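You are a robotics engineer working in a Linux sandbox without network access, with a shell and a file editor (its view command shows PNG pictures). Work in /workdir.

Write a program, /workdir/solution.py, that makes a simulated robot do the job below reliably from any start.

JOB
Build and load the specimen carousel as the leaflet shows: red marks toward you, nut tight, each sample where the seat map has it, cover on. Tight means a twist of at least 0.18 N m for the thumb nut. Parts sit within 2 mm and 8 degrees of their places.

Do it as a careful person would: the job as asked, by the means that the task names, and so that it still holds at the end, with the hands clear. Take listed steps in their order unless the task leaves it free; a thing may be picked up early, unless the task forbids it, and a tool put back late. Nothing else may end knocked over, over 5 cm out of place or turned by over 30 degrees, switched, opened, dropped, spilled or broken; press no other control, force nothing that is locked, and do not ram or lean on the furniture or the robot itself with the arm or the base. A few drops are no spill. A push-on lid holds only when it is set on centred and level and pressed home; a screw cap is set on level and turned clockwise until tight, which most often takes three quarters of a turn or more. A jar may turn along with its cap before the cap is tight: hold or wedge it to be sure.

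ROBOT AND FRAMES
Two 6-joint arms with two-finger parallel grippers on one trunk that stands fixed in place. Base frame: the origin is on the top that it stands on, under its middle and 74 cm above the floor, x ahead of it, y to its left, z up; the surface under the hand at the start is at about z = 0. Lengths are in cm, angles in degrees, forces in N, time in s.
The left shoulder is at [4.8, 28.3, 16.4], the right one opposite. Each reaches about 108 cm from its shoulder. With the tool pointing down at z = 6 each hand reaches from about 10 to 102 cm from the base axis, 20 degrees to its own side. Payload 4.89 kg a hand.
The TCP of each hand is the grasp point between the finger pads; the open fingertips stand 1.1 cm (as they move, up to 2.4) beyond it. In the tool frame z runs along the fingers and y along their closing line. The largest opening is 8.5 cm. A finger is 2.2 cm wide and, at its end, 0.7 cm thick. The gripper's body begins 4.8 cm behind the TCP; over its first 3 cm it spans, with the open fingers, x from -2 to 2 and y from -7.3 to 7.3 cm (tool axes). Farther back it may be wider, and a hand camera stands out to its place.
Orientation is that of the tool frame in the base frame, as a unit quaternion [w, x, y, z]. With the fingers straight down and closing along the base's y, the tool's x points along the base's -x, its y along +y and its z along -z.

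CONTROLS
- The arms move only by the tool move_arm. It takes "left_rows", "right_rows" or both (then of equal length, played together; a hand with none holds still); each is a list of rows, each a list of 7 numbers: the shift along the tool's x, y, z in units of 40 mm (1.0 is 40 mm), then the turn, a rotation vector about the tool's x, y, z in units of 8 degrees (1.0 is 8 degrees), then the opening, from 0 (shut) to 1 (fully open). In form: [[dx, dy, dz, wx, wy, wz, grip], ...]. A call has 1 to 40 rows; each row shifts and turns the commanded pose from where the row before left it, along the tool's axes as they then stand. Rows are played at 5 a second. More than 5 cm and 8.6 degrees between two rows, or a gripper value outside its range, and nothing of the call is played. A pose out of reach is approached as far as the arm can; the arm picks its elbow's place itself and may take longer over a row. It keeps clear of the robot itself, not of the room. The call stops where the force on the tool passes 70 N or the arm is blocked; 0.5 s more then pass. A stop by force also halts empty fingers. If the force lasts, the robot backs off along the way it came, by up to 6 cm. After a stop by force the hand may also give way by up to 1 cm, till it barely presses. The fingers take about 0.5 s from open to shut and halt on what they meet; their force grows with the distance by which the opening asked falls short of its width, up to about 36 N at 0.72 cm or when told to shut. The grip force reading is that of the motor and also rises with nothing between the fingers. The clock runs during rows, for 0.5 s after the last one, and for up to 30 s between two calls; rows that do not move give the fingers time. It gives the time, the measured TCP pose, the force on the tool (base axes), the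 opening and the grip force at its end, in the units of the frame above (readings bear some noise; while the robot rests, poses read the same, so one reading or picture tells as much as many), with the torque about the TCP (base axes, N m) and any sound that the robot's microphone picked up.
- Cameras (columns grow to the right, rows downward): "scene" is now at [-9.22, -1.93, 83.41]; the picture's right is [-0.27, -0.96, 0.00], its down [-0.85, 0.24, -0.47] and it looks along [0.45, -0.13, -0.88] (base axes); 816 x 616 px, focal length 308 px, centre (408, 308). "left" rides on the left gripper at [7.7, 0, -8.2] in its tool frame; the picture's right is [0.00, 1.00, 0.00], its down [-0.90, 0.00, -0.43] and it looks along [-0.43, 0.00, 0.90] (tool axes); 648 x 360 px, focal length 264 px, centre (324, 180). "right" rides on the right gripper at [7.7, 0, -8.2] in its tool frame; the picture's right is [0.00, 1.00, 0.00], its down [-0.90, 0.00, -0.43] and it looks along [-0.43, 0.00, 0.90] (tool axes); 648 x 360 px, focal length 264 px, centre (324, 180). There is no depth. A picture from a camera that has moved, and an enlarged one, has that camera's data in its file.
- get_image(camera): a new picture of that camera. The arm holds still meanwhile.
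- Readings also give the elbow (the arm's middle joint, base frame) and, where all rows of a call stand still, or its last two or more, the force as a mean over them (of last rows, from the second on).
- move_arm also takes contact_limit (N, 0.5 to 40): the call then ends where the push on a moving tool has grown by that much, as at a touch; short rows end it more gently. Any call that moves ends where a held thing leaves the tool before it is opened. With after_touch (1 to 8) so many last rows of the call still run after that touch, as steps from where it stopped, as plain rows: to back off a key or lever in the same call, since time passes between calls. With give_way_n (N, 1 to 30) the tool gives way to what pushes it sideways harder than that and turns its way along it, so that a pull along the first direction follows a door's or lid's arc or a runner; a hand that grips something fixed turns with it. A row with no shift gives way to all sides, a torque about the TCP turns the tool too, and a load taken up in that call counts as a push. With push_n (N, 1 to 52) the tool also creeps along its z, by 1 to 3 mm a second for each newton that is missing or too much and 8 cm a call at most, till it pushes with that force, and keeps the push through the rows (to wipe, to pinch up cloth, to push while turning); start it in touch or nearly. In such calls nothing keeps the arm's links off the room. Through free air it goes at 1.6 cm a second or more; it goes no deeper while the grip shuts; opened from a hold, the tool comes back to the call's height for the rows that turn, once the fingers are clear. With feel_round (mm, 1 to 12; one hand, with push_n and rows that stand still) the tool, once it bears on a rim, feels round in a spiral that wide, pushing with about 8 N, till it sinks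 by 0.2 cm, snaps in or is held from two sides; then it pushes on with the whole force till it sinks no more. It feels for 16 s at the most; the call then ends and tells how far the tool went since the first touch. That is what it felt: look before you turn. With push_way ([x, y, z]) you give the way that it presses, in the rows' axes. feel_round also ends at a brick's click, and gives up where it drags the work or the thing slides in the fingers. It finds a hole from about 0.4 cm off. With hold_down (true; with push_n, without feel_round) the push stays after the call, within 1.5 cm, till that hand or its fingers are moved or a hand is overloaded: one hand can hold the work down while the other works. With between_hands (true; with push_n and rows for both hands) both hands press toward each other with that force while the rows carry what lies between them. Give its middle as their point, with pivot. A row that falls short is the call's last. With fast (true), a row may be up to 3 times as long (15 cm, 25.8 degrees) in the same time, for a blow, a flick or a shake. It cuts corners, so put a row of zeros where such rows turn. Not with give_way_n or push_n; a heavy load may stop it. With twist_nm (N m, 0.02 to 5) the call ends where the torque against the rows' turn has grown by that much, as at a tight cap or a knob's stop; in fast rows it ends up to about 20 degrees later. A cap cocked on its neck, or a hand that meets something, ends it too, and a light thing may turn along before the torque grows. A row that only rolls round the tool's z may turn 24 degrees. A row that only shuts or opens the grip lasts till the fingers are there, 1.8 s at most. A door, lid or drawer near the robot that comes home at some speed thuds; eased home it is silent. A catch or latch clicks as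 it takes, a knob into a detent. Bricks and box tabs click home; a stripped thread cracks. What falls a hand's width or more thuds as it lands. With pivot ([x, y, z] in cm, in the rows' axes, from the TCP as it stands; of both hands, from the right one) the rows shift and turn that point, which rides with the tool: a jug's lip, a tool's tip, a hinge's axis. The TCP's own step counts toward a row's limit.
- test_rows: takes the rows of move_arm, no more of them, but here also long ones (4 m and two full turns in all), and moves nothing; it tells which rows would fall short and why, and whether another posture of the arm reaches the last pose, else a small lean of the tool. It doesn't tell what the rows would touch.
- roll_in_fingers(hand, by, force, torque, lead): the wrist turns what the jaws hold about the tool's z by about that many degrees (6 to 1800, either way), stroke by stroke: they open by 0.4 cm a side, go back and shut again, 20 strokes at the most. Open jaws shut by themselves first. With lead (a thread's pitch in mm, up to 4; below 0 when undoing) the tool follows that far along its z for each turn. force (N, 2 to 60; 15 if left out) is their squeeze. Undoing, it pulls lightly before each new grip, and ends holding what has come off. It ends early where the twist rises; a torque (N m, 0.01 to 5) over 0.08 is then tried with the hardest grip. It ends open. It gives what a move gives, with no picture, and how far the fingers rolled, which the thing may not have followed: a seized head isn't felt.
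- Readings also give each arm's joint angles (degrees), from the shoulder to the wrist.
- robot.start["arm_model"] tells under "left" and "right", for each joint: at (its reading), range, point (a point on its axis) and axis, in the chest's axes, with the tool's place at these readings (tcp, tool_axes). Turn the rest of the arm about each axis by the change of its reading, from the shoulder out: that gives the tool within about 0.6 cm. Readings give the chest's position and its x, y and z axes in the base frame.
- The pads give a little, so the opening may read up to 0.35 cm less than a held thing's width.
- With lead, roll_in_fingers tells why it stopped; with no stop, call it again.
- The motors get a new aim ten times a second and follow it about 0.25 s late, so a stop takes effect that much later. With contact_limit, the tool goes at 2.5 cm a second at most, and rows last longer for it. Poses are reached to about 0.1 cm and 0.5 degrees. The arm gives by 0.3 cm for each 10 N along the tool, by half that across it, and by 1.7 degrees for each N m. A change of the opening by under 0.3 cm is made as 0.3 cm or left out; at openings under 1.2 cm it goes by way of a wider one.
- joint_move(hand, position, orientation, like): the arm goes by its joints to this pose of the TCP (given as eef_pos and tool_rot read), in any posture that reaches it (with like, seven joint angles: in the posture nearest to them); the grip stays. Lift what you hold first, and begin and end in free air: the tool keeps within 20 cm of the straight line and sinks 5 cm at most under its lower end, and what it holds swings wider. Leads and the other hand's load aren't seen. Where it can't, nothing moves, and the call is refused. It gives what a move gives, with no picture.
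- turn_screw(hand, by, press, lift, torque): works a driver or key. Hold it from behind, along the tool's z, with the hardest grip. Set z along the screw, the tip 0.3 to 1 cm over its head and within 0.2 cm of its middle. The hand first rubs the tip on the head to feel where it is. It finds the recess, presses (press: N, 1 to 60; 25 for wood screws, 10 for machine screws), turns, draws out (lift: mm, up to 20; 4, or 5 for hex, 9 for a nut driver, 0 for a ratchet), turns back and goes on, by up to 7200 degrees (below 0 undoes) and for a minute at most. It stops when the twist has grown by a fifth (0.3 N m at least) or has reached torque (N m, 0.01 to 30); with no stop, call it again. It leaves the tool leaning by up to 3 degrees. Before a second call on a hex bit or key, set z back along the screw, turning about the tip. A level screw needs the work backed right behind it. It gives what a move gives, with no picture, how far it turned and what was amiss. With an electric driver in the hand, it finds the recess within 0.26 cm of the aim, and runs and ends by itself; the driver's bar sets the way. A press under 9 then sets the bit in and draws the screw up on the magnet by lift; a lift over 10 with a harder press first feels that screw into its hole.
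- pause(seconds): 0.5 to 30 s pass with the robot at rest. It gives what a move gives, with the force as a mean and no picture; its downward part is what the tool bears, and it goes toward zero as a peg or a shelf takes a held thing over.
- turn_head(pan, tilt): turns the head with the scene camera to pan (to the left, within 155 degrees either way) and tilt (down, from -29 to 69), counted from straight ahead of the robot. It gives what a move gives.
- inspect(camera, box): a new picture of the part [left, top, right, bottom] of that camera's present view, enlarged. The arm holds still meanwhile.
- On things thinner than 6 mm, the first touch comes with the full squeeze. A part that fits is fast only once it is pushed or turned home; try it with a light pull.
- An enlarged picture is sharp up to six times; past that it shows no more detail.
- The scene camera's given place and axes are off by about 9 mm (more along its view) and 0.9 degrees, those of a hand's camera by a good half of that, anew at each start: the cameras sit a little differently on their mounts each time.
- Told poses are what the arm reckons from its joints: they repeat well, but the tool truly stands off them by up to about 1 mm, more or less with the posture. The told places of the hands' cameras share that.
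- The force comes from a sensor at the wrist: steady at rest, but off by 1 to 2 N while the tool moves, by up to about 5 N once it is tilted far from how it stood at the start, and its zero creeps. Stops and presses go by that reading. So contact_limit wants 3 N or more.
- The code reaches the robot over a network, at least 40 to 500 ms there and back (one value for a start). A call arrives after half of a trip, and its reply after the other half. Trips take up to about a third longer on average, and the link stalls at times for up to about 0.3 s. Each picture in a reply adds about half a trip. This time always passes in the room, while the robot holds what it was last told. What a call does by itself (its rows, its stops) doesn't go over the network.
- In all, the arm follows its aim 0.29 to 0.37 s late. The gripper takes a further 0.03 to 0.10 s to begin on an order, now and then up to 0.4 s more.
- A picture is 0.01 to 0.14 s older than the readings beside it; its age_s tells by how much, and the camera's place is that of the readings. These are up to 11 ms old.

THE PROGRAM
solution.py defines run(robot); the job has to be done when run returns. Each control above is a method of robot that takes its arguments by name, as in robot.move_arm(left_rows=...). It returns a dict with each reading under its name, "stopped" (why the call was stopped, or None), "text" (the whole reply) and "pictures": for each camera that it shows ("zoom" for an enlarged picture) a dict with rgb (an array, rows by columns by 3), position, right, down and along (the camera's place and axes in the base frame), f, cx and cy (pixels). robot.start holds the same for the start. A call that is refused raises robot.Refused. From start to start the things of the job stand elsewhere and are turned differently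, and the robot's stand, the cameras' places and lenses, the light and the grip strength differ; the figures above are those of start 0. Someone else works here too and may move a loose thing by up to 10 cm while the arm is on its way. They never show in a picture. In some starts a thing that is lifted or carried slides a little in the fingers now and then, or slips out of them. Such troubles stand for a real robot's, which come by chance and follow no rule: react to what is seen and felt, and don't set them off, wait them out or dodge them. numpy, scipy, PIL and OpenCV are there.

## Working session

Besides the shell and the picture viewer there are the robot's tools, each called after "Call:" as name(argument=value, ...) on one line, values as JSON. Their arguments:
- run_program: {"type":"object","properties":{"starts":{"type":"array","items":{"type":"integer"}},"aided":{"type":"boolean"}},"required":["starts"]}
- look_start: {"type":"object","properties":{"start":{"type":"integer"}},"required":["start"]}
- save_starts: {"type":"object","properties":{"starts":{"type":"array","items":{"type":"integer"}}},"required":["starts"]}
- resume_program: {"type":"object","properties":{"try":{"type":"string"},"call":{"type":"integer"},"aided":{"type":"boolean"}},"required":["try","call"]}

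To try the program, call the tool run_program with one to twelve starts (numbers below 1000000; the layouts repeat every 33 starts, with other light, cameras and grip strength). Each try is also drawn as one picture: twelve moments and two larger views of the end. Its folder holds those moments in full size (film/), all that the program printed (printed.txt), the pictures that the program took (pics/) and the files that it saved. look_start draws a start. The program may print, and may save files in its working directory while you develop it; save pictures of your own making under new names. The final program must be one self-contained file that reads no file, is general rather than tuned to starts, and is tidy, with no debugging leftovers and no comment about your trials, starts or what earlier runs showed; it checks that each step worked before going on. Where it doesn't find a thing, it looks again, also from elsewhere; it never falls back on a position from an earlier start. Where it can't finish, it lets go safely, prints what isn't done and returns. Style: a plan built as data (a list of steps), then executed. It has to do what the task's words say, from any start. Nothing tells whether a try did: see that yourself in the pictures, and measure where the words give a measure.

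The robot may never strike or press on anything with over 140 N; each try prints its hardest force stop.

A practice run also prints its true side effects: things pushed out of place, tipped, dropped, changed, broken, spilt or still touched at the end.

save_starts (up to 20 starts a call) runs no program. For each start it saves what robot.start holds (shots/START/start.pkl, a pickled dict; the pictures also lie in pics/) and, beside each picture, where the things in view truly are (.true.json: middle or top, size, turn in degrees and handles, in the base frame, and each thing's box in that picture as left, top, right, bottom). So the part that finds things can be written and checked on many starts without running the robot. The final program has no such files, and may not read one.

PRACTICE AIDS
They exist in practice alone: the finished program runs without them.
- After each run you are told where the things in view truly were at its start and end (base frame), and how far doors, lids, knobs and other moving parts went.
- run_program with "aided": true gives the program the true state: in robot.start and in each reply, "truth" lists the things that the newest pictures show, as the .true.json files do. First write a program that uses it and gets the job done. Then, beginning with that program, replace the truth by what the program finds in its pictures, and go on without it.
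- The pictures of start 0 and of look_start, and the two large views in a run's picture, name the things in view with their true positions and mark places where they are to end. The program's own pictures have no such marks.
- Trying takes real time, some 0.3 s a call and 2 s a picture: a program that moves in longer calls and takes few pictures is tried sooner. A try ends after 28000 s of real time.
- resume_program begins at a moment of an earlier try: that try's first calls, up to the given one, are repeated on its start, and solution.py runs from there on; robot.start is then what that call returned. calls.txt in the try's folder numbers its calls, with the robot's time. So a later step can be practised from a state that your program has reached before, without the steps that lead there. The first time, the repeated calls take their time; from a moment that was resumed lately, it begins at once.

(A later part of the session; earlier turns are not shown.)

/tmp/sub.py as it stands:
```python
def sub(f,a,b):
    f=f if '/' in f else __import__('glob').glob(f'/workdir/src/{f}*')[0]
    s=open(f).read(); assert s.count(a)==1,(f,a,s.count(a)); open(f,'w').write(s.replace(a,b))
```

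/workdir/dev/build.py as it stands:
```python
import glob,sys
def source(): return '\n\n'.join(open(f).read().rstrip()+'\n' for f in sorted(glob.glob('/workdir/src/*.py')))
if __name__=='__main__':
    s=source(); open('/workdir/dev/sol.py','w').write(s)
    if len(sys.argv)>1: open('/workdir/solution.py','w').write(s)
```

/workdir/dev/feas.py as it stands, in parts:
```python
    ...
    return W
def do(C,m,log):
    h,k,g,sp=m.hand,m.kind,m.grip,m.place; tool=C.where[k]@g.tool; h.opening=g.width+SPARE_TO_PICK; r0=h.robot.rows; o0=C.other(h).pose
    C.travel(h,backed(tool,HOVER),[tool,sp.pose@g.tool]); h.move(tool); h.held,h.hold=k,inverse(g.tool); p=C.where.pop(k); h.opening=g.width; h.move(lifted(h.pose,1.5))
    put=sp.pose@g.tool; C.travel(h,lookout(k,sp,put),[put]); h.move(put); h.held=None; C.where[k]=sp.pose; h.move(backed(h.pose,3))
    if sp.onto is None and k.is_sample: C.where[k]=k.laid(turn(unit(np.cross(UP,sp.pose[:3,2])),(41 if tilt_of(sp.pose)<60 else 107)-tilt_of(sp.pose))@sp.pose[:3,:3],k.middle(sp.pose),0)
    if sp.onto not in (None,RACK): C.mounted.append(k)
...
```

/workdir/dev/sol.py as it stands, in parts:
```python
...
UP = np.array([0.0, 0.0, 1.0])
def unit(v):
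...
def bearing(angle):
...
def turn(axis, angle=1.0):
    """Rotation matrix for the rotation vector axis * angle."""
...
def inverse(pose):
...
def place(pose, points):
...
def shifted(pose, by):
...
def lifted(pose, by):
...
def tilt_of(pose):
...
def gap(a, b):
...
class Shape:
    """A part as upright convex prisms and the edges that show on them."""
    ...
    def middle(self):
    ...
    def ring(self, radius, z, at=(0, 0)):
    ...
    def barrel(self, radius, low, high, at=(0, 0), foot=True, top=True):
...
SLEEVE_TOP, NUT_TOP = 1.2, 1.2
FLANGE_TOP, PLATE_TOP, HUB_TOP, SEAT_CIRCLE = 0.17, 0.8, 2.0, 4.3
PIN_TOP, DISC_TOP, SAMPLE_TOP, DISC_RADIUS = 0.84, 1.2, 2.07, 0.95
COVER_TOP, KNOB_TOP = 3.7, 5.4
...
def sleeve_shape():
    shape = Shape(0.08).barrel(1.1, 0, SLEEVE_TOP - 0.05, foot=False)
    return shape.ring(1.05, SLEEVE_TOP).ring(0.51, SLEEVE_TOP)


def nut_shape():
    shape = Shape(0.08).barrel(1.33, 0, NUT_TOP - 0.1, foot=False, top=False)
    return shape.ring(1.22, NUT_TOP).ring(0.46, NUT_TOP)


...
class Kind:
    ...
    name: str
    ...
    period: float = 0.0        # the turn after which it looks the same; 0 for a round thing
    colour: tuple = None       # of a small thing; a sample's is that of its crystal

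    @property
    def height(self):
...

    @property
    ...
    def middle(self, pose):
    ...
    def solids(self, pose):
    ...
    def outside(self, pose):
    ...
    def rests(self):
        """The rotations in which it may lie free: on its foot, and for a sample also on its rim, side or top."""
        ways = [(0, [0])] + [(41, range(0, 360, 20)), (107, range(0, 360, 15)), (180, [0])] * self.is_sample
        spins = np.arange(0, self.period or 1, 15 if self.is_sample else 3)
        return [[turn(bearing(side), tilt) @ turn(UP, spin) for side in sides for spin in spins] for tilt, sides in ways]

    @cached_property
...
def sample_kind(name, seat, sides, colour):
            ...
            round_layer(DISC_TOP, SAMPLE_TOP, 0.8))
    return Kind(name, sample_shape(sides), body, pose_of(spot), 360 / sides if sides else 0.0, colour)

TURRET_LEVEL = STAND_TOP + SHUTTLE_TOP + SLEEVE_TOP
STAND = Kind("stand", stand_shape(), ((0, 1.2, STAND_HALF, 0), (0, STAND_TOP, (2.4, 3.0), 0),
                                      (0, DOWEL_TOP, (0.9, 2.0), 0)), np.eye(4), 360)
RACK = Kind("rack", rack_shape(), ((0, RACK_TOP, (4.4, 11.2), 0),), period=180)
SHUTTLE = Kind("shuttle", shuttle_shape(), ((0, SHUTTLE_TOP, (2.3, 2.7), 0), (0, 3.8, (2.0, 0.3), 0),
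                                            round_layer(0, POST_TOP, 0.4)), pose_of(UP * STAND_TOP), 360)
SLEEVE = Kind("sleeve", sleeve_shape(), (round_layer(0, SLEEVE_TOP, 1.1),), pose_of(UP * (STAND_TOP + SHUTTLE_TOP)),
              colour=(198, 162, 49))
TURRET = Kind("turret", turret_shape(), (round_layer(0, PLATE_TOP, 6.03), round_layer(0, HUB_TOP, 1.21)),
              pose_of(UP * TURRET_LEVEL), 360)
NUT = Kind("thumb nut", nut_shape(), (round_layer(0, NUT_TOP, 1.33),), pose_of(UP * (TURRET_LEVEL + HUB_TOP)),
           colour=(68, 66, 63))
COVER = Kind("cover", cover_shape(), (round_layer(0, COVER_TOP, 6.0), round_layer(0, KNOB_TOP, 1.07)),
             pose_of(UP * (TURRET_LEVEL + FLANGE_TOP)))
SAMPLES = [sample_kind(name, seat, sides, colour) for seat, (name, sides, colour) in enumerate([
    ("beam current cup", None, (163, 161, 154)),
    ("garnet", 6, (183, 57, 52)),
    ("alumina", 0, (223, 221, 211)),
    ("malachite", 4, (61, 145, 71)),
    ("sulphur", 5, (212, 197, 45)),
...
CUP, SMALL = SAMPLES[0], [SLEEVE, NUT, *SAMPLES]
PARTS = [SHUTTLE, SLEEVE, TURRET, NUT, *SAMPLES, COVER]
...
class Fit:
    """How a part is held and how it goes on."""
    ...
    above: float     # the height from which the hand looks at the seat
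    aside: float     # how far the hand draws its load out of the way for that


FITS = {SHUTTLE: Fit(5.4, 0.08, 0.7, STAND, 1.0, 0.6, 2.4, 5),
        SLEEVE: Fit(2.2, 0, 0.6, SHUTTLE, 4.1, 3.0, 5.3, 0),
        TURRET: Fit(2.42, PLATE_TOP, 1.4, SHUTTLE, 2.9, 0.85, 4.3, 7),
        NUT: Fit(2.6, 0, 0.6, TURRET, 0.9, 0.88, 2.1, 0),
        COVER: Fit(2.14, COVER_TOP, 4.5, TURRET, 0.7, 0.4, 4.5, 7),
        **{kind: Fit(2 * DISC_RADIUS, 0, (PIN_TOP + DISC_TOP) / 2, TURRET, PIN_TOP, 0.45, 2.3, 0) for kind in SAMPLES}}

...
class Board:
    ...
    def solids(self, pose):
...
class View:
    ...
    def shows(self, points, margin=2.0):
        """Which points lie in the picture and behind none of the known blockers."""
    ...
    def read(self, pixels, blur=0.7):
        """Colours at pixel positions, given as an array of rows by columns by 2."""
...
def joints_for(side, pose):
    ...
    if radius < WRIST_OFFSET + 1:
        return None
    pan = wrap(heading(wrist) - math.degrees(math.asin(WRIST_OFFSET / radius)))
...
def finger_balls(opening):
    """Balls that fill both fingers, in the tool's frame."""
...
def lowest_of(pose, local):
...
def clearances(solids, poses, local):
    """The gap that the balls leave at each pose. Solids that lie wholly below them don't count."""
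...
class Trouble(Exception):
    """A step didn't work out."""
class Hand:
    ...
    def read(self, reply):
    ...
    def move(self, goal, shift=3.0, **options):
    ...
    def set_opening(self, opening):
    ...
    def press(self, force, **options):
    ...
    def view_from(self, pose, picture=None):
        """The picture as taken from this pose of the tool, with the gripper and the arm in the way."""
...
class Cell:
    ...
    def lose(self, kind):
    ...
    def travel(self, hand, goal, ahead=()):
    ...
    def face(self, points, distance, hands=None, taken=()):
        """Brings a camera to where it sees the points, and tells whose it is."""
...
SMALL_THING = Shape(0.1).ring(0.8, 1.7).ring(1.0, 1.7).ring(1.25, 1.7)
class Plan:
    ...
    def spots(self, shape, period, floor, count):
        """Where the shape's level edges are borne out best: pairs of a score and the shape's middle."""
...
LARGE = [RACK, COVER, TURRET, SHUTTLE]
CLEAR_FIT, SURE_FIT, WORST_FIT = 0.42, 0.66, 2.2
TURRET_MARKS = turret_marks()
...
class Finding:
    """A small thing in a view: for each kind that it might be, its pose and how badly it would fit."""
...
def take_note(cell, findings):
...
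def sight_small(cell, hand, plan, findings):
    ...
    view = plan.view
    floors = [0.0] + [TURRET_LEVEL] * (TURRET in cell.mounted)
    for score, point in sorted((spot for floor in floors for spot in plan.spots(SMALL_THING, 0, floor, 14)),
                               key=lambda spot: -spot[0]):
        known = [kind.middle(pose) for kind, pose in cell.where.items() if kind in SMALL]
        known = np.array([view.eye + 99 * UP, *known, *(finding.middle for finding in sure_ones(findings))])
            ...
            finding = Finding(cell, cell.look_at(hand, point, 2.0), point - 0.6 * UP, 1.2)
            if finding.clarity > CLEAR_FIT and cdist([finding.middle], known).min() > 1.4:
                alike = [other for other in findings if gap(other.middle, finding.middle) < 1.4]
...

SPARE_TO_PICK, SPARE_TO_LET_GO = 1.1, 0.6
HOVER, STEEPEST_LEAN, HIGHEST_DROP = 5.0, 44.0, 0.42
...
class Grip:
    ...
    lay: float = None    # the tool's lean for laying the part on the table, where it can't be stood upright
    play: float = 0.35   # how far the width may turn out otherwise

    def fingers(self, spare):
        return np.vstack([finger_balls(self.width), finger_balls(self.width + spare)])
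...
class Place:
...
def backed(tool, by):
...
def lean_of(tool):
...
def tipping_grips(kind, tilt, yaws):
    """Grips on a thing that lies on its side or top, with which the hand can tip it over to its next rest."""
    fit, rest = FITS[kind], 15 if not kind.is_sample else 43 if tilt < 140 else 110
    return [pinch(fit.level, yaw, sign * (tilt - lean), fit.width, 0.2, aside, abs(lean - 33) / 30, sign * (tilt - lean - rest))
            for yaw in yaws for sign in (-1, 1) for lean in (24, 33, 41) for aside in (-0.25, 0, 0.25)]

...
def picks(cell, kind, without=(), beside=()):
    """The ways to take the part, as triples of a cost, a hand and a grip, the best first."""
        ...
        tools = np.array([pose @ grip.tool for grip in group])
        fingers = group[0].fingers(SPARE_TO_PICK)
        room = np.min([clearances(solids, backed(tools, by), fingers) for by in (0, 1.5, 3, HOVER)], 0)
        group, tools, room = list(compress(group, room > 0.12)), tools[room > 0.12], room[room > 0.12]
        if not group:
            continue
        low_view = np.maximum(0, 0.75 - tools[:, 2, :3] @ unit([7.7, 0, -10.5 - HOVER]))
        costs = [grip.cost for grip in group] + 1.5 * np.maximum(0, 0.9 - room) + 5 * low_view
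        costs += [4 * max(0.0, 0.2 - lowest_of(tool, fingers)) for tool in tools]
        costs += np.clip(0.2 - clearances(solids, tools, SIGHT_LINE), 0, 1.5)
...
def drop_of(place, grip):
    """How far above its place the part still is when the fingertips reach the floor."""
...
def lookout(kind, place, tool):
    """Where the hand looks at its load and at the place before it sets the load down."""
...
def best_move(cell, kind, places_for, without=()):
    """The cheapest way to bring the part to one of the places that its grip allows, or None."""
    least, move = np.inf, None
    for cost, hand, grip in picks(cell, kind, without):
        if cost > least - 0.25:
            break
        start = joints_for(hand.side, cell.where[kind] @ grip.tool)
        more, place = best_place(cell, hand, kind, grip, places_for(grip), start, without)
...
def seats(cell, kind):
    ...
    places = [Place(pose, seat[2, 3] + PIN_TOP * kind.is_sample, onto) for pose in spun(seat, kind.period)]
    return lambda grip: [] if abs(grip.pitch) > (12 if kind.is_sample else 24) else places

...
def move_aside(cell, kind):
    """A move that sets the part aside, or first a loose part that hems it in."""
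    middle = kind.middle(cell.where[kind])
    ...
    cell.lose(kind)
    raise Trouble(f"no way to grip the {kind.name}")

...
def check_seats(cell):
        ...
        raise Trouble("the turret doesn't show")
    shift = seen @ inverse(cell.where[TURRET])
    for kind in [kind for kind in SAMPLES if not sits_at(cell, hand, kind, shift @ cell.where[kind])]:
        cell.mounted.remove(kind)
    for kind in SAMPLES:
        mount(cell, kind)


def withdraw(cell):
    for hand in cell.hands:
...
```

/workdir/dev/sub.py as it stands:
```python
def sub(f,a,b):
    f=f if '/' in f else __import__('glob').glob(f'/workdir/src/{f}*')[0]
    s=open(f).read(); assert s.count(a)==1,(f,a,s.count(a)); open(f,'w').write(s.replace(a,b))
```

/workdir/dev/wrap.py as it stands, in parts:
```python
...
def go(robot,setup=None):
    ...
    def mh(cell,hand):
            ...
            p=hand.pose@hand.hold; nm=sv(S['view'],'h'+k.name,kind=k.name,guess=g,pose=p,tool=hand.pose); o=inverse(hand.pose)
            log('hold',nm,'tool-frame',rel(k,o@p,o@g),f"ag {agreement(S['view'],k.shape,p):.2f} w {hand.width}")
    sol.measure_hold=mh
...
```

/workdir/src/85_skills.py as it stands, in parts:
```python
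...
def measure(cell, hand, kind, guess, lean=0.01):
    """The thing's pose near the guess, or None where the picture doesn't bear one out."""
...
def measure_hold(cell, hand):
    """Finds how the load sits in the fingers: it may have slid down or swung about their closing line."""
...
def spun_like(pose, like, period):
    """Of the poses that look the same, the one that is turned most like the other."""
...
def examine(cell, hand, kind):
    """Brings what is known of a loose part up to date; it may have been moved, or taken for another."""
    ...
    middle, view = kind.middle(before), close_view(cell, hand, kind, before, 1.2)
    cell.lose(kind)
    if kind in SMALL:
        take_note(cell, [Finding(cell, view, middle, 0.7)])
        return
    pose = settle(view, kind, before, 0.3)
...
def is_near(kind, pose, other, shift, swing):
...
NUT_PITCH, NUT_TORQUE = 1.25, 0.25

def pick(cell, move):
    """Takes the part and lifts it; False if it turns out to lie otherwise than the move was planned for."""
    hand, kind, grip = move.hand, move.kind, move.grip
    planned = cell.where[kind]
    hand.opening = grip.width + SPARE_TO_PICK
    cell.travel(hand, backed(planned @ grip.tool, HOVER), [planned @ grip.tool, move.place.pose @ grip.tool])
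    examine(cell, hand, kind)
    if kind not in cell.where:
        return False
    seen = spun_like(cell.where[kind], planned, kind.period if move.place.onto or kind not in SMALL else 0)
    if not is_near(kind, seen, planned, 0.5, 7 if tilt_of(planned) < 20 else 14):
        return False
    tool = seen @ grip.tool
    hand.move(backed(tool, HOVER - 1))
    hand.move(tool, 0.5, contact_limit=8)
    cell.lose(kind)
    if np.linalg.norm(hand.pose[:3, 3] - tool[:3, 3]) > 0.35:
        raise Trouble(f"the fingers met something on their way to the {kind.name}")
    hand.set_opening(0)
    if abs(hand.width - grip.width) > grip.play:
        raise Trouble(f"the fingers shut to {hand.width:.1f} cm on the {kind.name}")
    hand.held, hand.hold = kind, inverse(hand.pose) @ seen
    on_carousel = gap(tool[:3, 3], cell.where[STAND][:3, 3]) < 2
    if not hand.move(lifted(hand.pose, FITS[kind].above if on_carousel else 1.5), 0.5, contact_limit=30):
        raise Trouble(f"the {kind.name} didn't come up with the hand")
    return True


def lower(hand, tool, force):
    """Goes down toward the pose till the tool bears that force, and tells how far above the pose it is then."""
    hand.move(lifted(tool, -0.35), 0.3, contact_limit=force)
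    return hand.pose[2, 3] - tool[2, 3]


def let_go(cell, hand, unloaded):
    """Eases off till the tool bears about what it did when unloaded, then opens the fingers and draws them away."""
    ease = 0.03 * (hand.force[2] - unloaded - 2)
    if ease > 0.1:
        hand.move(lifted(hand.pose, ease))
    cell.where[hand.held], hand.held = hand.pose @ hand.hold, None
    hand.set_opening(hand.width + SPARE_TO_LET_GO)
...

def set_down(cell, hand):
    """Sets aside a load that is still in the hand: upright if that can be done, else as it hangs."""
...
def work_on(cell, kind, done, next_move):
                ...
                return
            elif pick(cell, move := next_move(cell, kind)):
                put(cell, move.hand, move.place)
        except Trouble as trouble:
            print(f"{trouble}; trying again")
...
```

```bash
cd /workdir; python3 - <<'E'
import sys; sys.path.insert(0,'dev')
from sub import sub
sub('20','''    shape = Shape(0.08).barrel(1.1, 0, SLEEVE_TOP - 0.05, foot=False)
    return shape.ring(1.05, SLEEVE_TOP).ring(0.51, SLEEVE_TOP)''','''    shape = Shape(0.08).barrel(1.1, 0.02, SLEEVE_TOP - 0.04)
    return shape.ring(1.07, SLEEVE_TOP).ring(0.515, SLEEVE_TOP).ring(0.515, 0)''')
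sub('20','''    shape = Shape(0.08).barrel(1.33, 0, NUT_TOP - 0.1, foot=False, top=False)
    return shape.ring(1.22, NUT_TOP).ring(0.46, NUT_TOP)''','''    """Its hole has the wider chamfer underneath."""
    shape = Shape(0.08).barrel(1.33, 0.1, NUT_TOP - 0.1)
    return shape.ring(1.22, NUT_TOP).ring(0.463, NUT_TOP).ring(1.22, 0).ring(0.535, 0)''')
sub('20','''        """The rotations in which it may lie free: on its foot, and for a sample also on its rim, side or top."""
        ways = [(0, [0])] + [(41, range(0, 360, 20)), (107, range(0, 360, 15)), (180, [0])] * self.is_sample
        spins = np.arange(0, self.period or 1, 15 if self.is_sample else 3)
        return [[turn(bearing(side), tilt) @ turn(UP, spin) for side in sides for spin in spins] for tilt, sides in ways]
''','''        """For each tilt at which it can rest, the rotations in which it may lie so."""
        spins = np.arange(0, self.period or 1, 15 if self.is_sample else 3)
        return [[turn(bearing(side), tilt) @ turn(UP, spin) for side in range(0, 360 if tilt % 180 else 1, 18)
                 for spin in spins] for tilt in self.tilts]
''')
sub('20','''    colour: tuple = None       # of a small thing; a sample's is that of its crystal
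''','''    colour: tuple = None       # of a small thing; a sample's is that of its crystal
    tilts: tuple = (0,)        # at which it can come to rest
''')
sub('20','360 / sides if sides else 0.0, colour)','360 / sides if sides else 0.0, colour, (0, 41, 106, 180))')
sub('20','colour=(198, 162, 49))','colour=(198, 162, 49), tilts=(0, 90))')
sub('20','colour=(68, 66, 63))','colour=(68, 66, 63), tilts=(0, 90, 180))')
sub('20','''    aside: float     # how far the hand draws its load out of the way for that
''','''    aside: float     # how far the hand draws its load out of the way for that
    lean: float      # how far the tool may lean as it goes on
''')
sub('20','''FITS = {SHUTTLE: Fit(5.4, 0.08, 0.7, STAND, 1.0, 0.6, 2.4, 5),
        SLEEVE: Fit(2.2, 0, 0.6, SHUTTLE, 4.1, 3.0, 5.3, 0),
        TURRET: Fit(2.42, PLATE_TOP, 1.4, SHUTTLE, 2.9, 0.85, 4.3, 7),
        NUT: Fit(2.6, 0, 0.6, TURRET, 0.9, 0.88, 2.1, 0),
        COVER: Fit(2.14, COVER_TOP, 4.5, TURRET, 0.7, 0.4, 4.5, 7),
        **{kind: Fit(2 * DISC_RADIUS, 0, (PIN_TOP + DISC_TOP) / 2, TURRET, PIN_TOP, 0.45, 2.3, 0) for kind in SAMPLES}}''',
'''FITS = {SHUTTLE: Fit(5.4, 0.08, 0.7, STAND, 1.0, 0.6, 2.4, 5, 30),
        SLEEVE: Fit(2.2, 0, 0.6, SHUTTLE, 4.1, 3.0, 5.3, 0, 30),
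        TURRET: Fit(2.42, PLATE_TOP, 1.4, SHUTTLE, 2.9, 0.85, 4.3, 7, 30),
        NUT: Fit(2.6, 0, 0.6, TURRET, 0.9, 1.1, 2.1, 0, 4),
        COVER: Fit(2.14, COVER_TOP, 4.5, TURRET, 0.7, 0.4, 4.5, 7, 30),
        **dict.fromkeys(SAMPLES, Fit(2 * DISC_RADIUS, 0, (PIN_TOP + DISC_TOP) / 2, TURRET, PIN_TOP, 0.45, 2.3, 0, 18))}''')
sub('80','''    return lambda grip: [] if abs(grip.pitch) > (12 if kind.is_sample else 24) else places''','''    return lambda grip: [] if abs(grip.pitch) > FITS[kind].lean else places''')
sub('80','''    fit, rest = FITS[kind], 15 if not kind.is_sample else 43 if tilt < 140 else 110
''','''    fit, rest = FITS[kind], (110 if tilt > 140 else 43) if kind.is_sample else (100 if tilt > 140 else 15)
''')
sub('80','for aside in (-0.25, 0, 0.25)]','for aside in (-0.7, -0.25, 0, 0.25, 0.7)]')
sub('80','''SPARE_TO_PICK, SPARE_TO_LET_GO = 1.1, 0.6''','''SPARES_TO_PICK, SPARE_TO_LET_GO = (1.1, 0.6), 0.6''')
sub('80','''    play: float = 0.35   # how far the width may turn out otherwise
''','''    play: float = 0.35   # how far the width may turn out otherwise
    spare: float = 0.0   # how much wider the fingers open on their way to it
''')
sub('80','''        fingers = group[0].fingers(SPARE_TO_PICK)
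        room = np.min([clearances(solids, backed(tools, by), fingers) for by in (0, 1.5, 3, HOVER)], 0)
        group, tools, room = list(compress(group, room > 0.12)), tools[room > 0.12], room[room > 0.12]
        if not group:
            continue
''','''        wide, narrow = (np.min([clearances(solids, backed(tools, by), group[0].fingers(spare))
                                for by in (0, 1.5, 3, HOVER)], 0) for spare in SPARES_TO_PICK)
        tight = (wide < 0.3) & (narrow > wide + 0.1) & [grip.play < 0.5 for grip in group]
        for grip, spare in zip(group, np.take(SPARES_TO_PICK, tight)):
            grip.spare = spare
        room = np.where(tight, np.minimum(narrow, 0.3), wide)
        group, tools, room = list(compress(group, room > 0.12)), tools[room > 0.12], room[room > 0.12]
        if not group:
            continue
''')
sub('80','lowest_of(tool, fingers))','lowest_of(tool, finger_balls(width)))')
sub('80','''    least, move = np.inf, None
    for cost, hand, grip in picks(cell, kind, without):
        if cost > least - 0.25:
            break
''','''    least, move, tried = np.inf, None, 0
    for cost, hand, grip in picks(cell, kind, without):
        tried += move is not None
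        if cost > least - 0.25 or tried > 60:
            break
''')
sub('80','''    cell.lose(kind)
    raise Trouble(f"no way''','''    raise Trouble(f"no way''')
sub('70','''    floors = [0.0] + [TURRET_LEVEL] * (TURRET in cell.mounted)
    for score, point in sorted((spot for floor in floors for spot in plan.spots(SMALL_THING, 0, floor, 14)),
                               key=lambda spot: -spot[0]):
''','''    spots = plan.spots(SMALL_THING, 0, 0.0, 14)
    for kind in (STAND, COVER) if cell.mounted[:3] != PARTS[:3] else (TURRET, COVER):
        if kind in cell.where:
            spots += [spot for spot in plan.spots(SMALL_THING, 0, cell.where[kind][2, 3] + 3.5 * (kind is not TURRET), 14)
                      if gap(spot[1], cell.where[kind][:3, 3]) < 6]
    for score, point in sorted(spots, key=lambda spot: -spot[0]):
''')
sub('70','''            if finding.clarity > CLEAR_FIT and cdist(''','''            if finding.clarity > FAIR_FIT and view.shows(finding.middle)[0] and cdist(''')
sub('70','CLEAR_FIT, SURE_FIT, WORST_FIT = 0.42, 0.66, 2.2','CLEAR_FIT, FAIR_FIT, SURE_FIT, WORST_FIT = 0.42, 0.5, 0.66, 2.2')
s=open('src/85_skills.py').read()
a=s.index('def pick(')
s=s[:a]+'''def pick(cell, move):
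    """Takes the part and lifts it; False if it turns out to lie otherwise than the move was planned for."""
    hand, kind, grip = move.hand, move.kind, move.grip
    planned = cell.where[kind]
    hand.opening = grip.width + grip.spare
    cell.travel(hand, backed(planned @ grip.tool, HOVER), [planned @ grip.tool, move.place.pose @ grip.tool])
    examine(cell, hand, kind)
    if kind not in cell.where:
        return False
    seen = spun_like(cell.where[kind], planned, kind.period if move.place.onto or kind not in SMALL else 0)
    if not is_near(kind, seen, planned, 0.5, 7 if tilt_of(planned) < 20 else 14):
        return False
    tool = seen @ grip.tool
    hand.move(backed(tool, HOVER - 1))
    hand.move(lifted(tool, -0.05 * min(cell.setbacks, 3)), 0.5, contact_limit=8)
    if np.linalg.norm(hand.pose[:3, 3] - tool[:3, 3]) > 0.35:
        raise Trouble(f"the fingers met something on their way to the {kind.name}")
    hand.set_opening(0)
    if abs(hand.width - grip.width) > grip.play:
        raise Trouble(f"the fingers shut to {hand.width:.1f} cm on the {kind.name}")
    hand.held, hand.hold = kind, inverse(hand.pose) @ seen
    del cell.where[kind]
    on_carousel = gap(tool[:3, 3], cell.where[STAND][:3, 3]) < 2
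    if not hand.move(lifted(hand.pose, FITS[kind].above if on_carousel else 1.5), 0.5, contact_limit=30):
        let_go(cell, hand, hand.force[2])
        raise Trouble(f"the {kind.name} didn't come up with the hand")
    return True


def lower(hand, tool, force):
    """Goes down toward the pose till the tool bears that force, and tells how far above the pose it is then."""
    hand.move(lifted(tool, -0.35), 0.3, contact_limit=force)
    return hand.pose[2, 3] - tool[2, 3]


def let_go(cell, hand, unloaded):
    """Eases off till the tool bears about what it did when unloaded, then opens the fingers and draws them away."""
    ease = 0.03 * (hand.force[2] - unloaded - 2)
    if ease > 0.1:
        hand.move(lifted(hand.pose, ease))
    cell.where[hand.held], hand.held = hand.pose @ hand.hold, None
    hand.set_opening(hand.width + SPARE_TO_LET_GO)
    hand.move(backed(hand.pose, 3), 1.5)


def as_seen(cell, hand, spot):
    """The place as this camera sees it from here, going by the part that takes the load up."""
    known = cell.where[spot.onto]
    seen = measure(cell, hand, spot.onto, known)
    if seen is None:
        if spot.onto is RACK:
            cell.lose(RACK)
        raise Trouble(f"the {spot.onto.name} doesn't show where it should")
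    pose = seen @ inverse(known) @ spot.pose
    return Place(pose, spot.floor + pose[2, 3] - spot.pose[2, 3], spot.onto)


def engage(cell, hand, spot):
    """Lowers the load till it has gone in; gives its place as seen, and the force from before it touched."""
    kind, fit = hand.held, FITS[hand.held]
    for _ in range(3):
        unloaded = hand.force[2]
        measure_hold(cell, hand)
        seen, grip = as_seen(cell, hand, spot), Grip(inverse(hand.hold), hand.width)
        tool, drop = seen.pose @ grip.tool, drop_of(seen, grip)
        room = clearances(cell.solids(), [lifted(spot.pose @ grip.tool, drop + 0.2)], grip.fingers(0.3))[0]
        if drop > HIGHEST_DROP + 0.1 or room < 0 or lean_of(tool) > (STEEPEST_LEAN + 8 if spot.onto is RACK else fit.lean):
            raise Trouble(f"the {kind.name} sits badly in the fingers")
        if fit.aside or not is_near(kind, hand.pose @ hand.hold, lifted(seen.pose, fit.above), 1, 4):
            hand.move(lifted(tool, fit.above))
        for height in (0.6, 0.25):
            hand.move(lifted(tool, fit.entry + height))
        height = lower(hand, lifted(tool, drop), 10) + drop
        if height > max(fit.engaged, drop + 0.1) and kind is not NUT:
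            hand.press(15, feel_round=4)
            height = hand.pose[2, 3] - tool[2, 3]
        if height <= max(fit.engaged, drop + 0.1):
            if height > drop + 0.15 and kind is not NUT:
                hand.press(18)
            return seen.pose, unloaded
        hand.move(lifted(hand.pose, fit.above - height + 0.3), 1.0)
        hand.move(lookout(kind, spot, tool))
    raise Trouble(f"the {kind.name} doesn't go in")


def screw_down(cell, hand):
    cell.where[NUT], hand.held = hand.pose @ hand.hold, None
    for _ in range(5):
        hand.read(hand.robot.roll_in_fingers(hand=hand.side, by=720, force=20, torque=NUT_TORQUE, lead=NUT_PITCH))
        hand.opening = hand.width
        if hand.width < FITS[NUT].width:
            raise Trouble("the thumb nut isn't between the fingers")
        if "torque asked" in (hand.stopped or ""):
            hand.move(backed(hand.pose, 3), 1.5)
            return
    raise Trouble("the thumb nut doesn't come tight")


def sits_at(cell, hand, kind, seat, seen, play=0.2):
    """Whether the picture shows the part at its seat, which this camera sees at seen. Notes where the part is."""
    pose = measure(cell, hand, kind, seen, 3)
    if pose is None:
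        return False
    miss, sight = kind.middle(pose) - kind.middle(seen), unit(kind.middle(seen) - hand.view_from(hand.pose).eye)
    if kind in SMALL:
        miss -= 0.7 * (miss @ sight) * sight
    pose = seat @ inverse(seen) @ pose
    sits = np.linalg.norm(miss) < play and tilt_of(pose) < 5 and is_near(kind, spun_like(pose, seat, kind.period), seat, 1, 7.5)
    cell.where[kind] = spun_like(seat, pose, 0) if sits else pose
    return sits


def sits_on_second_look(cell, hand, kind, spot):
    hand = cell.face(kind.outside(spot.pose), 16 + kind.radius, taken=[hand.view_from(hand.pose).eye])
    return sits_at(cell, hand, kind, spot.pose, as_seen(cell, hand, spot).pose)


def put(cell, hand, spot):
    kind, tool = hand.held, spot.pose @ inverse(hand.hold)
    cell.travel(hand, lookout(kind, spot, tool), [tool])
    if spot.onto is None:
        unloaded = hand.force[2]
        lower(hand, tool, 4)
        let_go(cell, hand, unloaded)
        return
    seen, unloaded = engage(cell, hand, spot)
    if kind is NUT:
        screw_down(cell, hand)
    else:
        let_go(cell, hand, unloaded)
    if not (sits_at(cell, hand, kind, spot.pose, seen) or sits_on_second_look(cell, hand, kind, spot)):
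        raise Trouble(f"the {kind.name} doesn't sit right")
    if spot.onto is not RACK:
        cell.mounted.append(kind)


'''+s[s.index('def set_down('):]
open('src/85_skills.py','w').write(s)
sub('85','''        take_note(cell, [Finding(cell, view, middle, 0.7)])
''','''        finding = Finding(cell, view, middle, 0.7)
        take_note(cell, [finding] * (finding.clarity > FAIR_FIT))
''')
sub('85','''            elif pick(cell, move := next_move(cell, kind)):
                put(cell, move.hand, move.place)
''','''            elif (move := next_move(cell, kind)) is None:
                examine(cell, cell.face(kind.outside(cell.where[kind]), 20 + kind.radius), kind)
                raise Trouble(f"no way to grip the {kind.name}")
            elif pick(cell, move):
                put(cell, move.hand, move.place)
''')
sub('80','''    raise Trouble(f"no way to grip the {kind.name}")''','''    return None''')
sub('80','''or first a loose part that hems it in."""''','''or first a loose part that hems it in; None if there is none."""''')
sub('90','''    shift = seen @ inverse(cell.where[TURRET])
    for kind in [kind for kind in SAMPLES if not sits_at(cell, hand, kind, shift @ cell.where[kind])]:
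        cell.mounted.remove(kind)
''','''    for kind in SAMPLES:
        seat = cell.where[kind]
        if not sits_at(cell, hand, kind, seat, shifted(seat, (seen - cell.where[TURRET])[:3, 3]), 0.35):
            cell.mounted.remove(kind)
''')
sub('/workdir/dev/feas.py','g.width+SPARE_TO_PICK','g.width+g.spare')
sub('/workdir/dev/feas.py','def do(C,m,log):\n','def do(C,m,log):\n    if m is None: raise Trouble("no way")\n')
E
python3 dev/build.py; python3 -c "import sys; sys.path.insert(0,'dev'); import sol"; grep -n "SPARE_TO_PICK" -r src
```

```text
(no output)
```

Call:
run_program(starts=[34,40])

```text
start 34: the program ran to its end; ended at 36 s after 22 calls; force stops 0; side effects: none; picture: runs/030_start34/film.png
truly, at the start (base frame, cm): stage shuttle middle [41.7, -10.7, 2.8], turned 6.0 degrees; height sleeve middle [29.0, -27.3, 0.6], turned -5.0 degrees; stub turret middle [25.5, -38.7, 1.0], turned 14.0 degrees; beam current cup middle [36.2, 19.5, 1.0], turned -102.0 degrees; garnet sample middle [25.5, -22.4, 1.0], turned -138.0 degrees; alumina sample middle [40.9, 20.8, 1.0], turned 106.0 degrees; malachite sample middle [35.6, 28.8, 1.0], turned -59.0 degrees; sulphur sample middle [26.5, 9.5, 1.9], turned 177.0 degrees; graphite sample middle [38.3, -2.2, 1.0], turned 163.0 degrees; carnelian sample middle [43.6, -2.3, 1.0], turned 43.0 degrees; fluorite sample middle [27.2, -0.4, 1.0], turned -109.0 degrees; dust cover middle [40.0, 7.5, 2.7], turned -90.0 degrees; thumb nut middle [34.8, -21.5, 0.6], turned 72.0 degrees; leaflet middle [57.4, -19.5, 13.3], turned -90.0 degrees; seat map middle [57.5, 17.8, 12.8], turned -90.0 degrees; leaflet middle [78.6, -9.5, 13.3], turned 90.0 degrees
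truly, at the end (base frame, cm): stage shuttle middle [41.7, -10.7, 2.8], turned 6.0 degrees; height sleeve middle [29.0, -27.3, 0.6], turned -5.0 degrees; stub turret middle [25.5, -38.7, 1.0], turned 14.0 degrees; beam current cup middle [36.2, 19.5, 1.0], turned -102.0 degrees; garnet sample middle [25.5, -22.4, 1.0], turned -138.0 degrees; alumina sample middle [40.9, 20.8, 1.0], turned 106.0 degrees; malachite sample middle [35.6, 28.8, 1.0], turned -59.0 degrees; sulphur sample middle [26.5, 9.5, 1.9], turned 177.0 degrees; graphite sample middle [38.3, -2.2, 1.0], turned 163.0 degrees; rhodonite sample middle [17.0, -7.5, 1.0], turned -75.0 degrees; azurite sample middle [13.4, -12.9, 1.0], turned 82.0 degrees; carnelian sample middle [43.6, -2.3, 1.0], turned 43.0 degrees; fluorite sample middle [27.2, -0.4, 1.0], turned -109.0 degrees; dust cover middle [40.0, 7.5, 2.7], turned -90.0 degrees; thumb nut middle [34.8, -21.5, 0.6], turned 72.0 degrees; stub storage block middle [26.1, 12.1, 0.8], turned -89.0 degrees
Stopped: no camera can be brought to look there. Not done: find the stand and the parts; clear the stand; put 
END cpu 5 t 36

start 40: the program ran to its end; ended at 891 s after 459 calls; force stops 1, the hardest at 70 N; side effects: none; picture: runs/030_start40/film.png
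truly, at the start (base frame, cm): stage shuttle middle [17.6, -1.4, 2.8], turned -91.0 degrees; height sleeve middle [36.4, -23.6, 0.6], turned -42.0 degrees; stub turret middle [20.7, -20.8, 1.0], turned -113.0 degrees; beam current cup middle [36.3, -8.1, 1.0], turned 22.0 degrees; garnet sample middle [38.6, 1.3, 1.0], turned 93.0 degrees; alumina sample middle [15.6, 6.2, 1.0], turned 147.0 degrees; malachite sample middle [22.4, 33.4, 1.0], turned -29.0 degrees; sulphur sample middle [28.3, -8.8, 2.0], turned -161.0 degrees; graphite sample middle [38.7, -13.0, 1.0], turned -54.0 degrees; rhodonite sample middle [34.4, 29.2, 0.9], turned 65.0 degrees; azurite sample middle [13.5, 12.9, 1.0], turned -98.0 degrees; carnelian sample middle [32.7, 32.1, 1.0], turned 5.0 degrees; fluorite sample middle [15.3, 25.9, 1.0], turned -143.0 degrees; dust cover middle [41.2, 19.3, 2.7], turned 95.0 degrees; thumb nut middle [40.8, -4.6, 0.6], turned 21.0 degrees; leaflet middle [56.0, -15.0, 13.3], turned -91.0 degrees
truly, at the end (base frame, cm): stage shuttle middle [25.5, -4.5, 6.3], turned -89.0 degrees; stub turret middle [25.5, -4.5, 7.1], turned -88.0 degrees; beam current cup middle [21.2, -4.6, 7.2], turned 39.0 degrees; garnet sample middle [22.1, -7.1, 7.2], turned 32.0 degrees; alumina sample middle [24.3, -8.6, 7.2], turned -179.0 degrees; malachite sample middle [26.9, -8.5, 7.2], turned 0.0 degrees; sulphur sample middle [29.0, -6.9, 7.2], turned 57.0 degrees; graphite sample middle [29.8, -4.3, 7.2], turned -37.0 degrees; rhodonite sample middle [28.9, -1.8, 7.2], turned -87.0 degrees; azurite sample middle [26.7, -0.4, 7.2], turned 56.0 degrees; carnelian sample middle [24.0, -0.4, 7.2], turned 94.0 degrees; fluorite sample middle [22.0, -2.1, 7.2],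 turned -148.0 degrees; dust cover middle [25.5, -4.5, 9.0], turned 82.0 degrees; thumb nut middle [25.5, -4.5, 8.7], turned -2.0 degrees; stub storage block middle [26.7, 16.9, 0.8], turned -91.0 degrees; leaflet middle [56.0, -15.0, 13.3], turned -91.0 degrees
the rack doesn't show where it should; trying again
no way to grip the rhodonite; trying again
the fingers shut to 1.2 cm on the carnelian; trying again
END cpu 174 t 891
```

```bash
cd /workdir
cat runs/030_start34/log.txt | cut -c1-200; tail -8 runs/030_start34/calls.txt | cut -c1-200; grep -v "## Done" runs/030_start40/log.txt | sed 's/tool-frame //; s/  */ /g' | cut -c1-140 | awk '/##|STOP|PRESS|SOUND|explore|found|NONE|GONE|cover|rhodon|carnel|rack/' | head -60
```

```text
[32] ## Stopped: no camera can be brought to look there. Not done: find the stand and the parts; clear the stand; put the shuttle on the dowels; put the sleeve on the post; put the turret on the post;
15 23.9 s move_arm
16 24.2 s inspect
17 25.1 s test_rows
18 32.3 s move_arm
19 32.5 s inspect
20 33.1 s get_image
21 33.9 s test_rows
22 35.5 s move_arm
[47] explore ['rack', 'shuttle', 'sleeve'] [25.5 -4.5 0. ]
[103] found [('rhodonite', [34.2, 28.9, 1.1], 112)]
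[103] MOVE sulphur right [28.3 -8.8 2.2] tilt 0 pitch 0 cost 0.0 -> rack
[132] measure v021_mrack d [ 0.05 0.03 -0.02] r [-0. 0. -0.1] ag 0.82
[411] STOP left the twist at the wrist rose to the torque asked for w 3.8
[579] MOVE rhodonite right [34.2 28.9 1.1] tilt 112 pitch 79 cost 0.0 -> [42. 34. 0.]
[584] examine v063_erhodonite d [ 0.22 0.32 -0.16] r [-4.1 -2.5 3.9] ag 0.61 tilt 107 rhod:0.6 carn:3.3
[602] MOVE rhodonite left [42.5 34. 1. ] tilt 43 pitch 24 cost 2.0 -> rack
[614] examine v064_erhodonite d [-0.13 -0.03 -0.12] r [ 1.8 -5.3 4.3] ag 0.82 tilt 41 rhod:0.8 carn:3.4
[631] hold v065_hrhodonite d [ 0.04 -0.12 0.03] r [0.6 1.1 0.6] ag 0.82 w 1.89
[631] measure v066_mrack d [-0.02 0.08 -0. ] r [0. 0. 0.] ag 0.67
[645] PRESS 15 {'feel_round': 4} [-1.51 -0.3 -0.4 ] [ 0.2 -3.2 5. ]
[649] measure v067_mrhodonite d [-1.17 -0.19 -0.15] r [ 0.5 1.1 -0.7] ag 0.54
[653] measure v068_mrack NONE
[653] ## the rack doesn't show where it should; trying again
[653] explore ['rack'] [27.7 17.2 0.9]
[656] found [('rack', [26.7, 16.7, 0.9], 0)]
[662] examine v070_erhodonite d [-0.32 -0.05 0.19] r [-0.6 -1.1 1.7] ag 0.68 tilt 0 rhod:0.3 carn:3.4
[662] ## no way to grip the rhodonite; trying again
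[662] MOVE rhodonite left [24.1 7.9 1.9] tilt 0 pitch 0 cost 0.5 -> turret
[671] examine v071_erhodonite d [-0.03 -0.04 -0. ] r [ 0. -0. -1.1] ag 0.87 tilt 0 rhod:0.1 carn:3.2
[684] hold v072_hrhodonite d [-0.01 0.02 0.17] r [2.4 1.5 0.4] ag 0.85 w 1.89
[694] measure v074_mrhodonite d [ 0.05 0. -0.04] r [ 0.6 -0. -0.4] ag 0.76
[736] MOVE carnelian right [32.6 32. 1. ] tilt 0 pitch 0 cost 0.0 -> turret
[744] examine v079_ecarnelian GONE mala:4.0 rhod:4.0
[744] explore ['carnelian'] [32.6 32. 1. ]
[750] found [('carnelian', [34.2, 39.0, 0.9], 43)]
[750] MOVE carnelian right [34.2 39. 0.9] tilt 43 pitch -33 cost 2.5 -> rack
[763] examine v084_ecarnelian d [-0.01 -0.03 -0.01] r [1.9 1.2 0.2] ag 0.87 tilt 40 carn:0.7 rhod:3.3
[777] hold v085_hcarnelian d [-0.11 0.01 0.15] r [-0.1 -0.6 0.4] ag 0.93 w 1.89
[777] measure v086_mrack d [-0.02 0.12 -0.16] r [ 0. -0. -0.2] ag 0.99
[784] measure v087_mcarnelian d [0.03 0.02 0.06] r [0.1 0. 0.5] ag 0.88
[784] MOVE carnelian right [24.2 7.8 1.9] tilt 0 pitch 0 cost 0.5 -> turret
[788] examine v088_ecarnelian d [-0.04 0.13 0.04] r [-0. -0. 0.] ag 0.87 tilt 0 carn:0.3 rhod:3.0
[795] STOP right stopped in row 1 (right hand): the force on the tool passed its limit at 70 N (the readings are from after the stop); the c
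[795] ## the fingers shut to 1.2 cm on the carnelian; trying again
[799] MOVE carnelian right [24.1 7.9 1.9] tilt 0 pitch 0 cost 0.5 -> turret
[801] examine v089_ecarnelian d [ 0. -0.02 0. ] r [-0. -0. 24.4] ag 0.91 tilt 0 carn:0.3 rhod:3.0
[801] MOVE carnelian right [24.1 7.9 1.9] tilt 0 pitch 0 cost 0.5 -> turret
[806] examine v090_ecarnelian d [-0.02 0.02 -0. ] r [-0. -0. -0.7] ag 0.90 tilt 0 carn:0.2 rhod:3.1
[818] hold v091_hcarnelian d [ 0. -0.05 0.09] r [-2.2 1.4 -0.5] ag 0.89 w 1.89
[826] measure v093_mcarnelian d [-0.06 -0.02 -0.04] r [-1.2 2.1 0.6] ag 0.81
[861] measure v105_mrhodonite d [ 0.02 -0.05 0.05] r [ 0. 0.3 -0.3] ag 0.81
[861] measure v107_mcarnelian d [ 0.02 -0.04 0.1 ] r [-0.3 0.6 0.1] ag 0.84
[861] MOVE cover right [41.2 19.3 2.7] tilt 0 pitch 0 cost 0.0 -> turret
[868] examine v109_ecover d [0.11 0.13 0. ] r [0. 0. 0.] ag 0.50 tilt 0 
[878] hold v110_hcover d [-0.01 -0.02 0.04] r [ 0.2 -0.2 0. ] ag 0.66 w 2.16
[889] measure v112_mcover d [-0.03 0.04 -0. ] r [-0. -0.2 -0. ] ag 0.69
```

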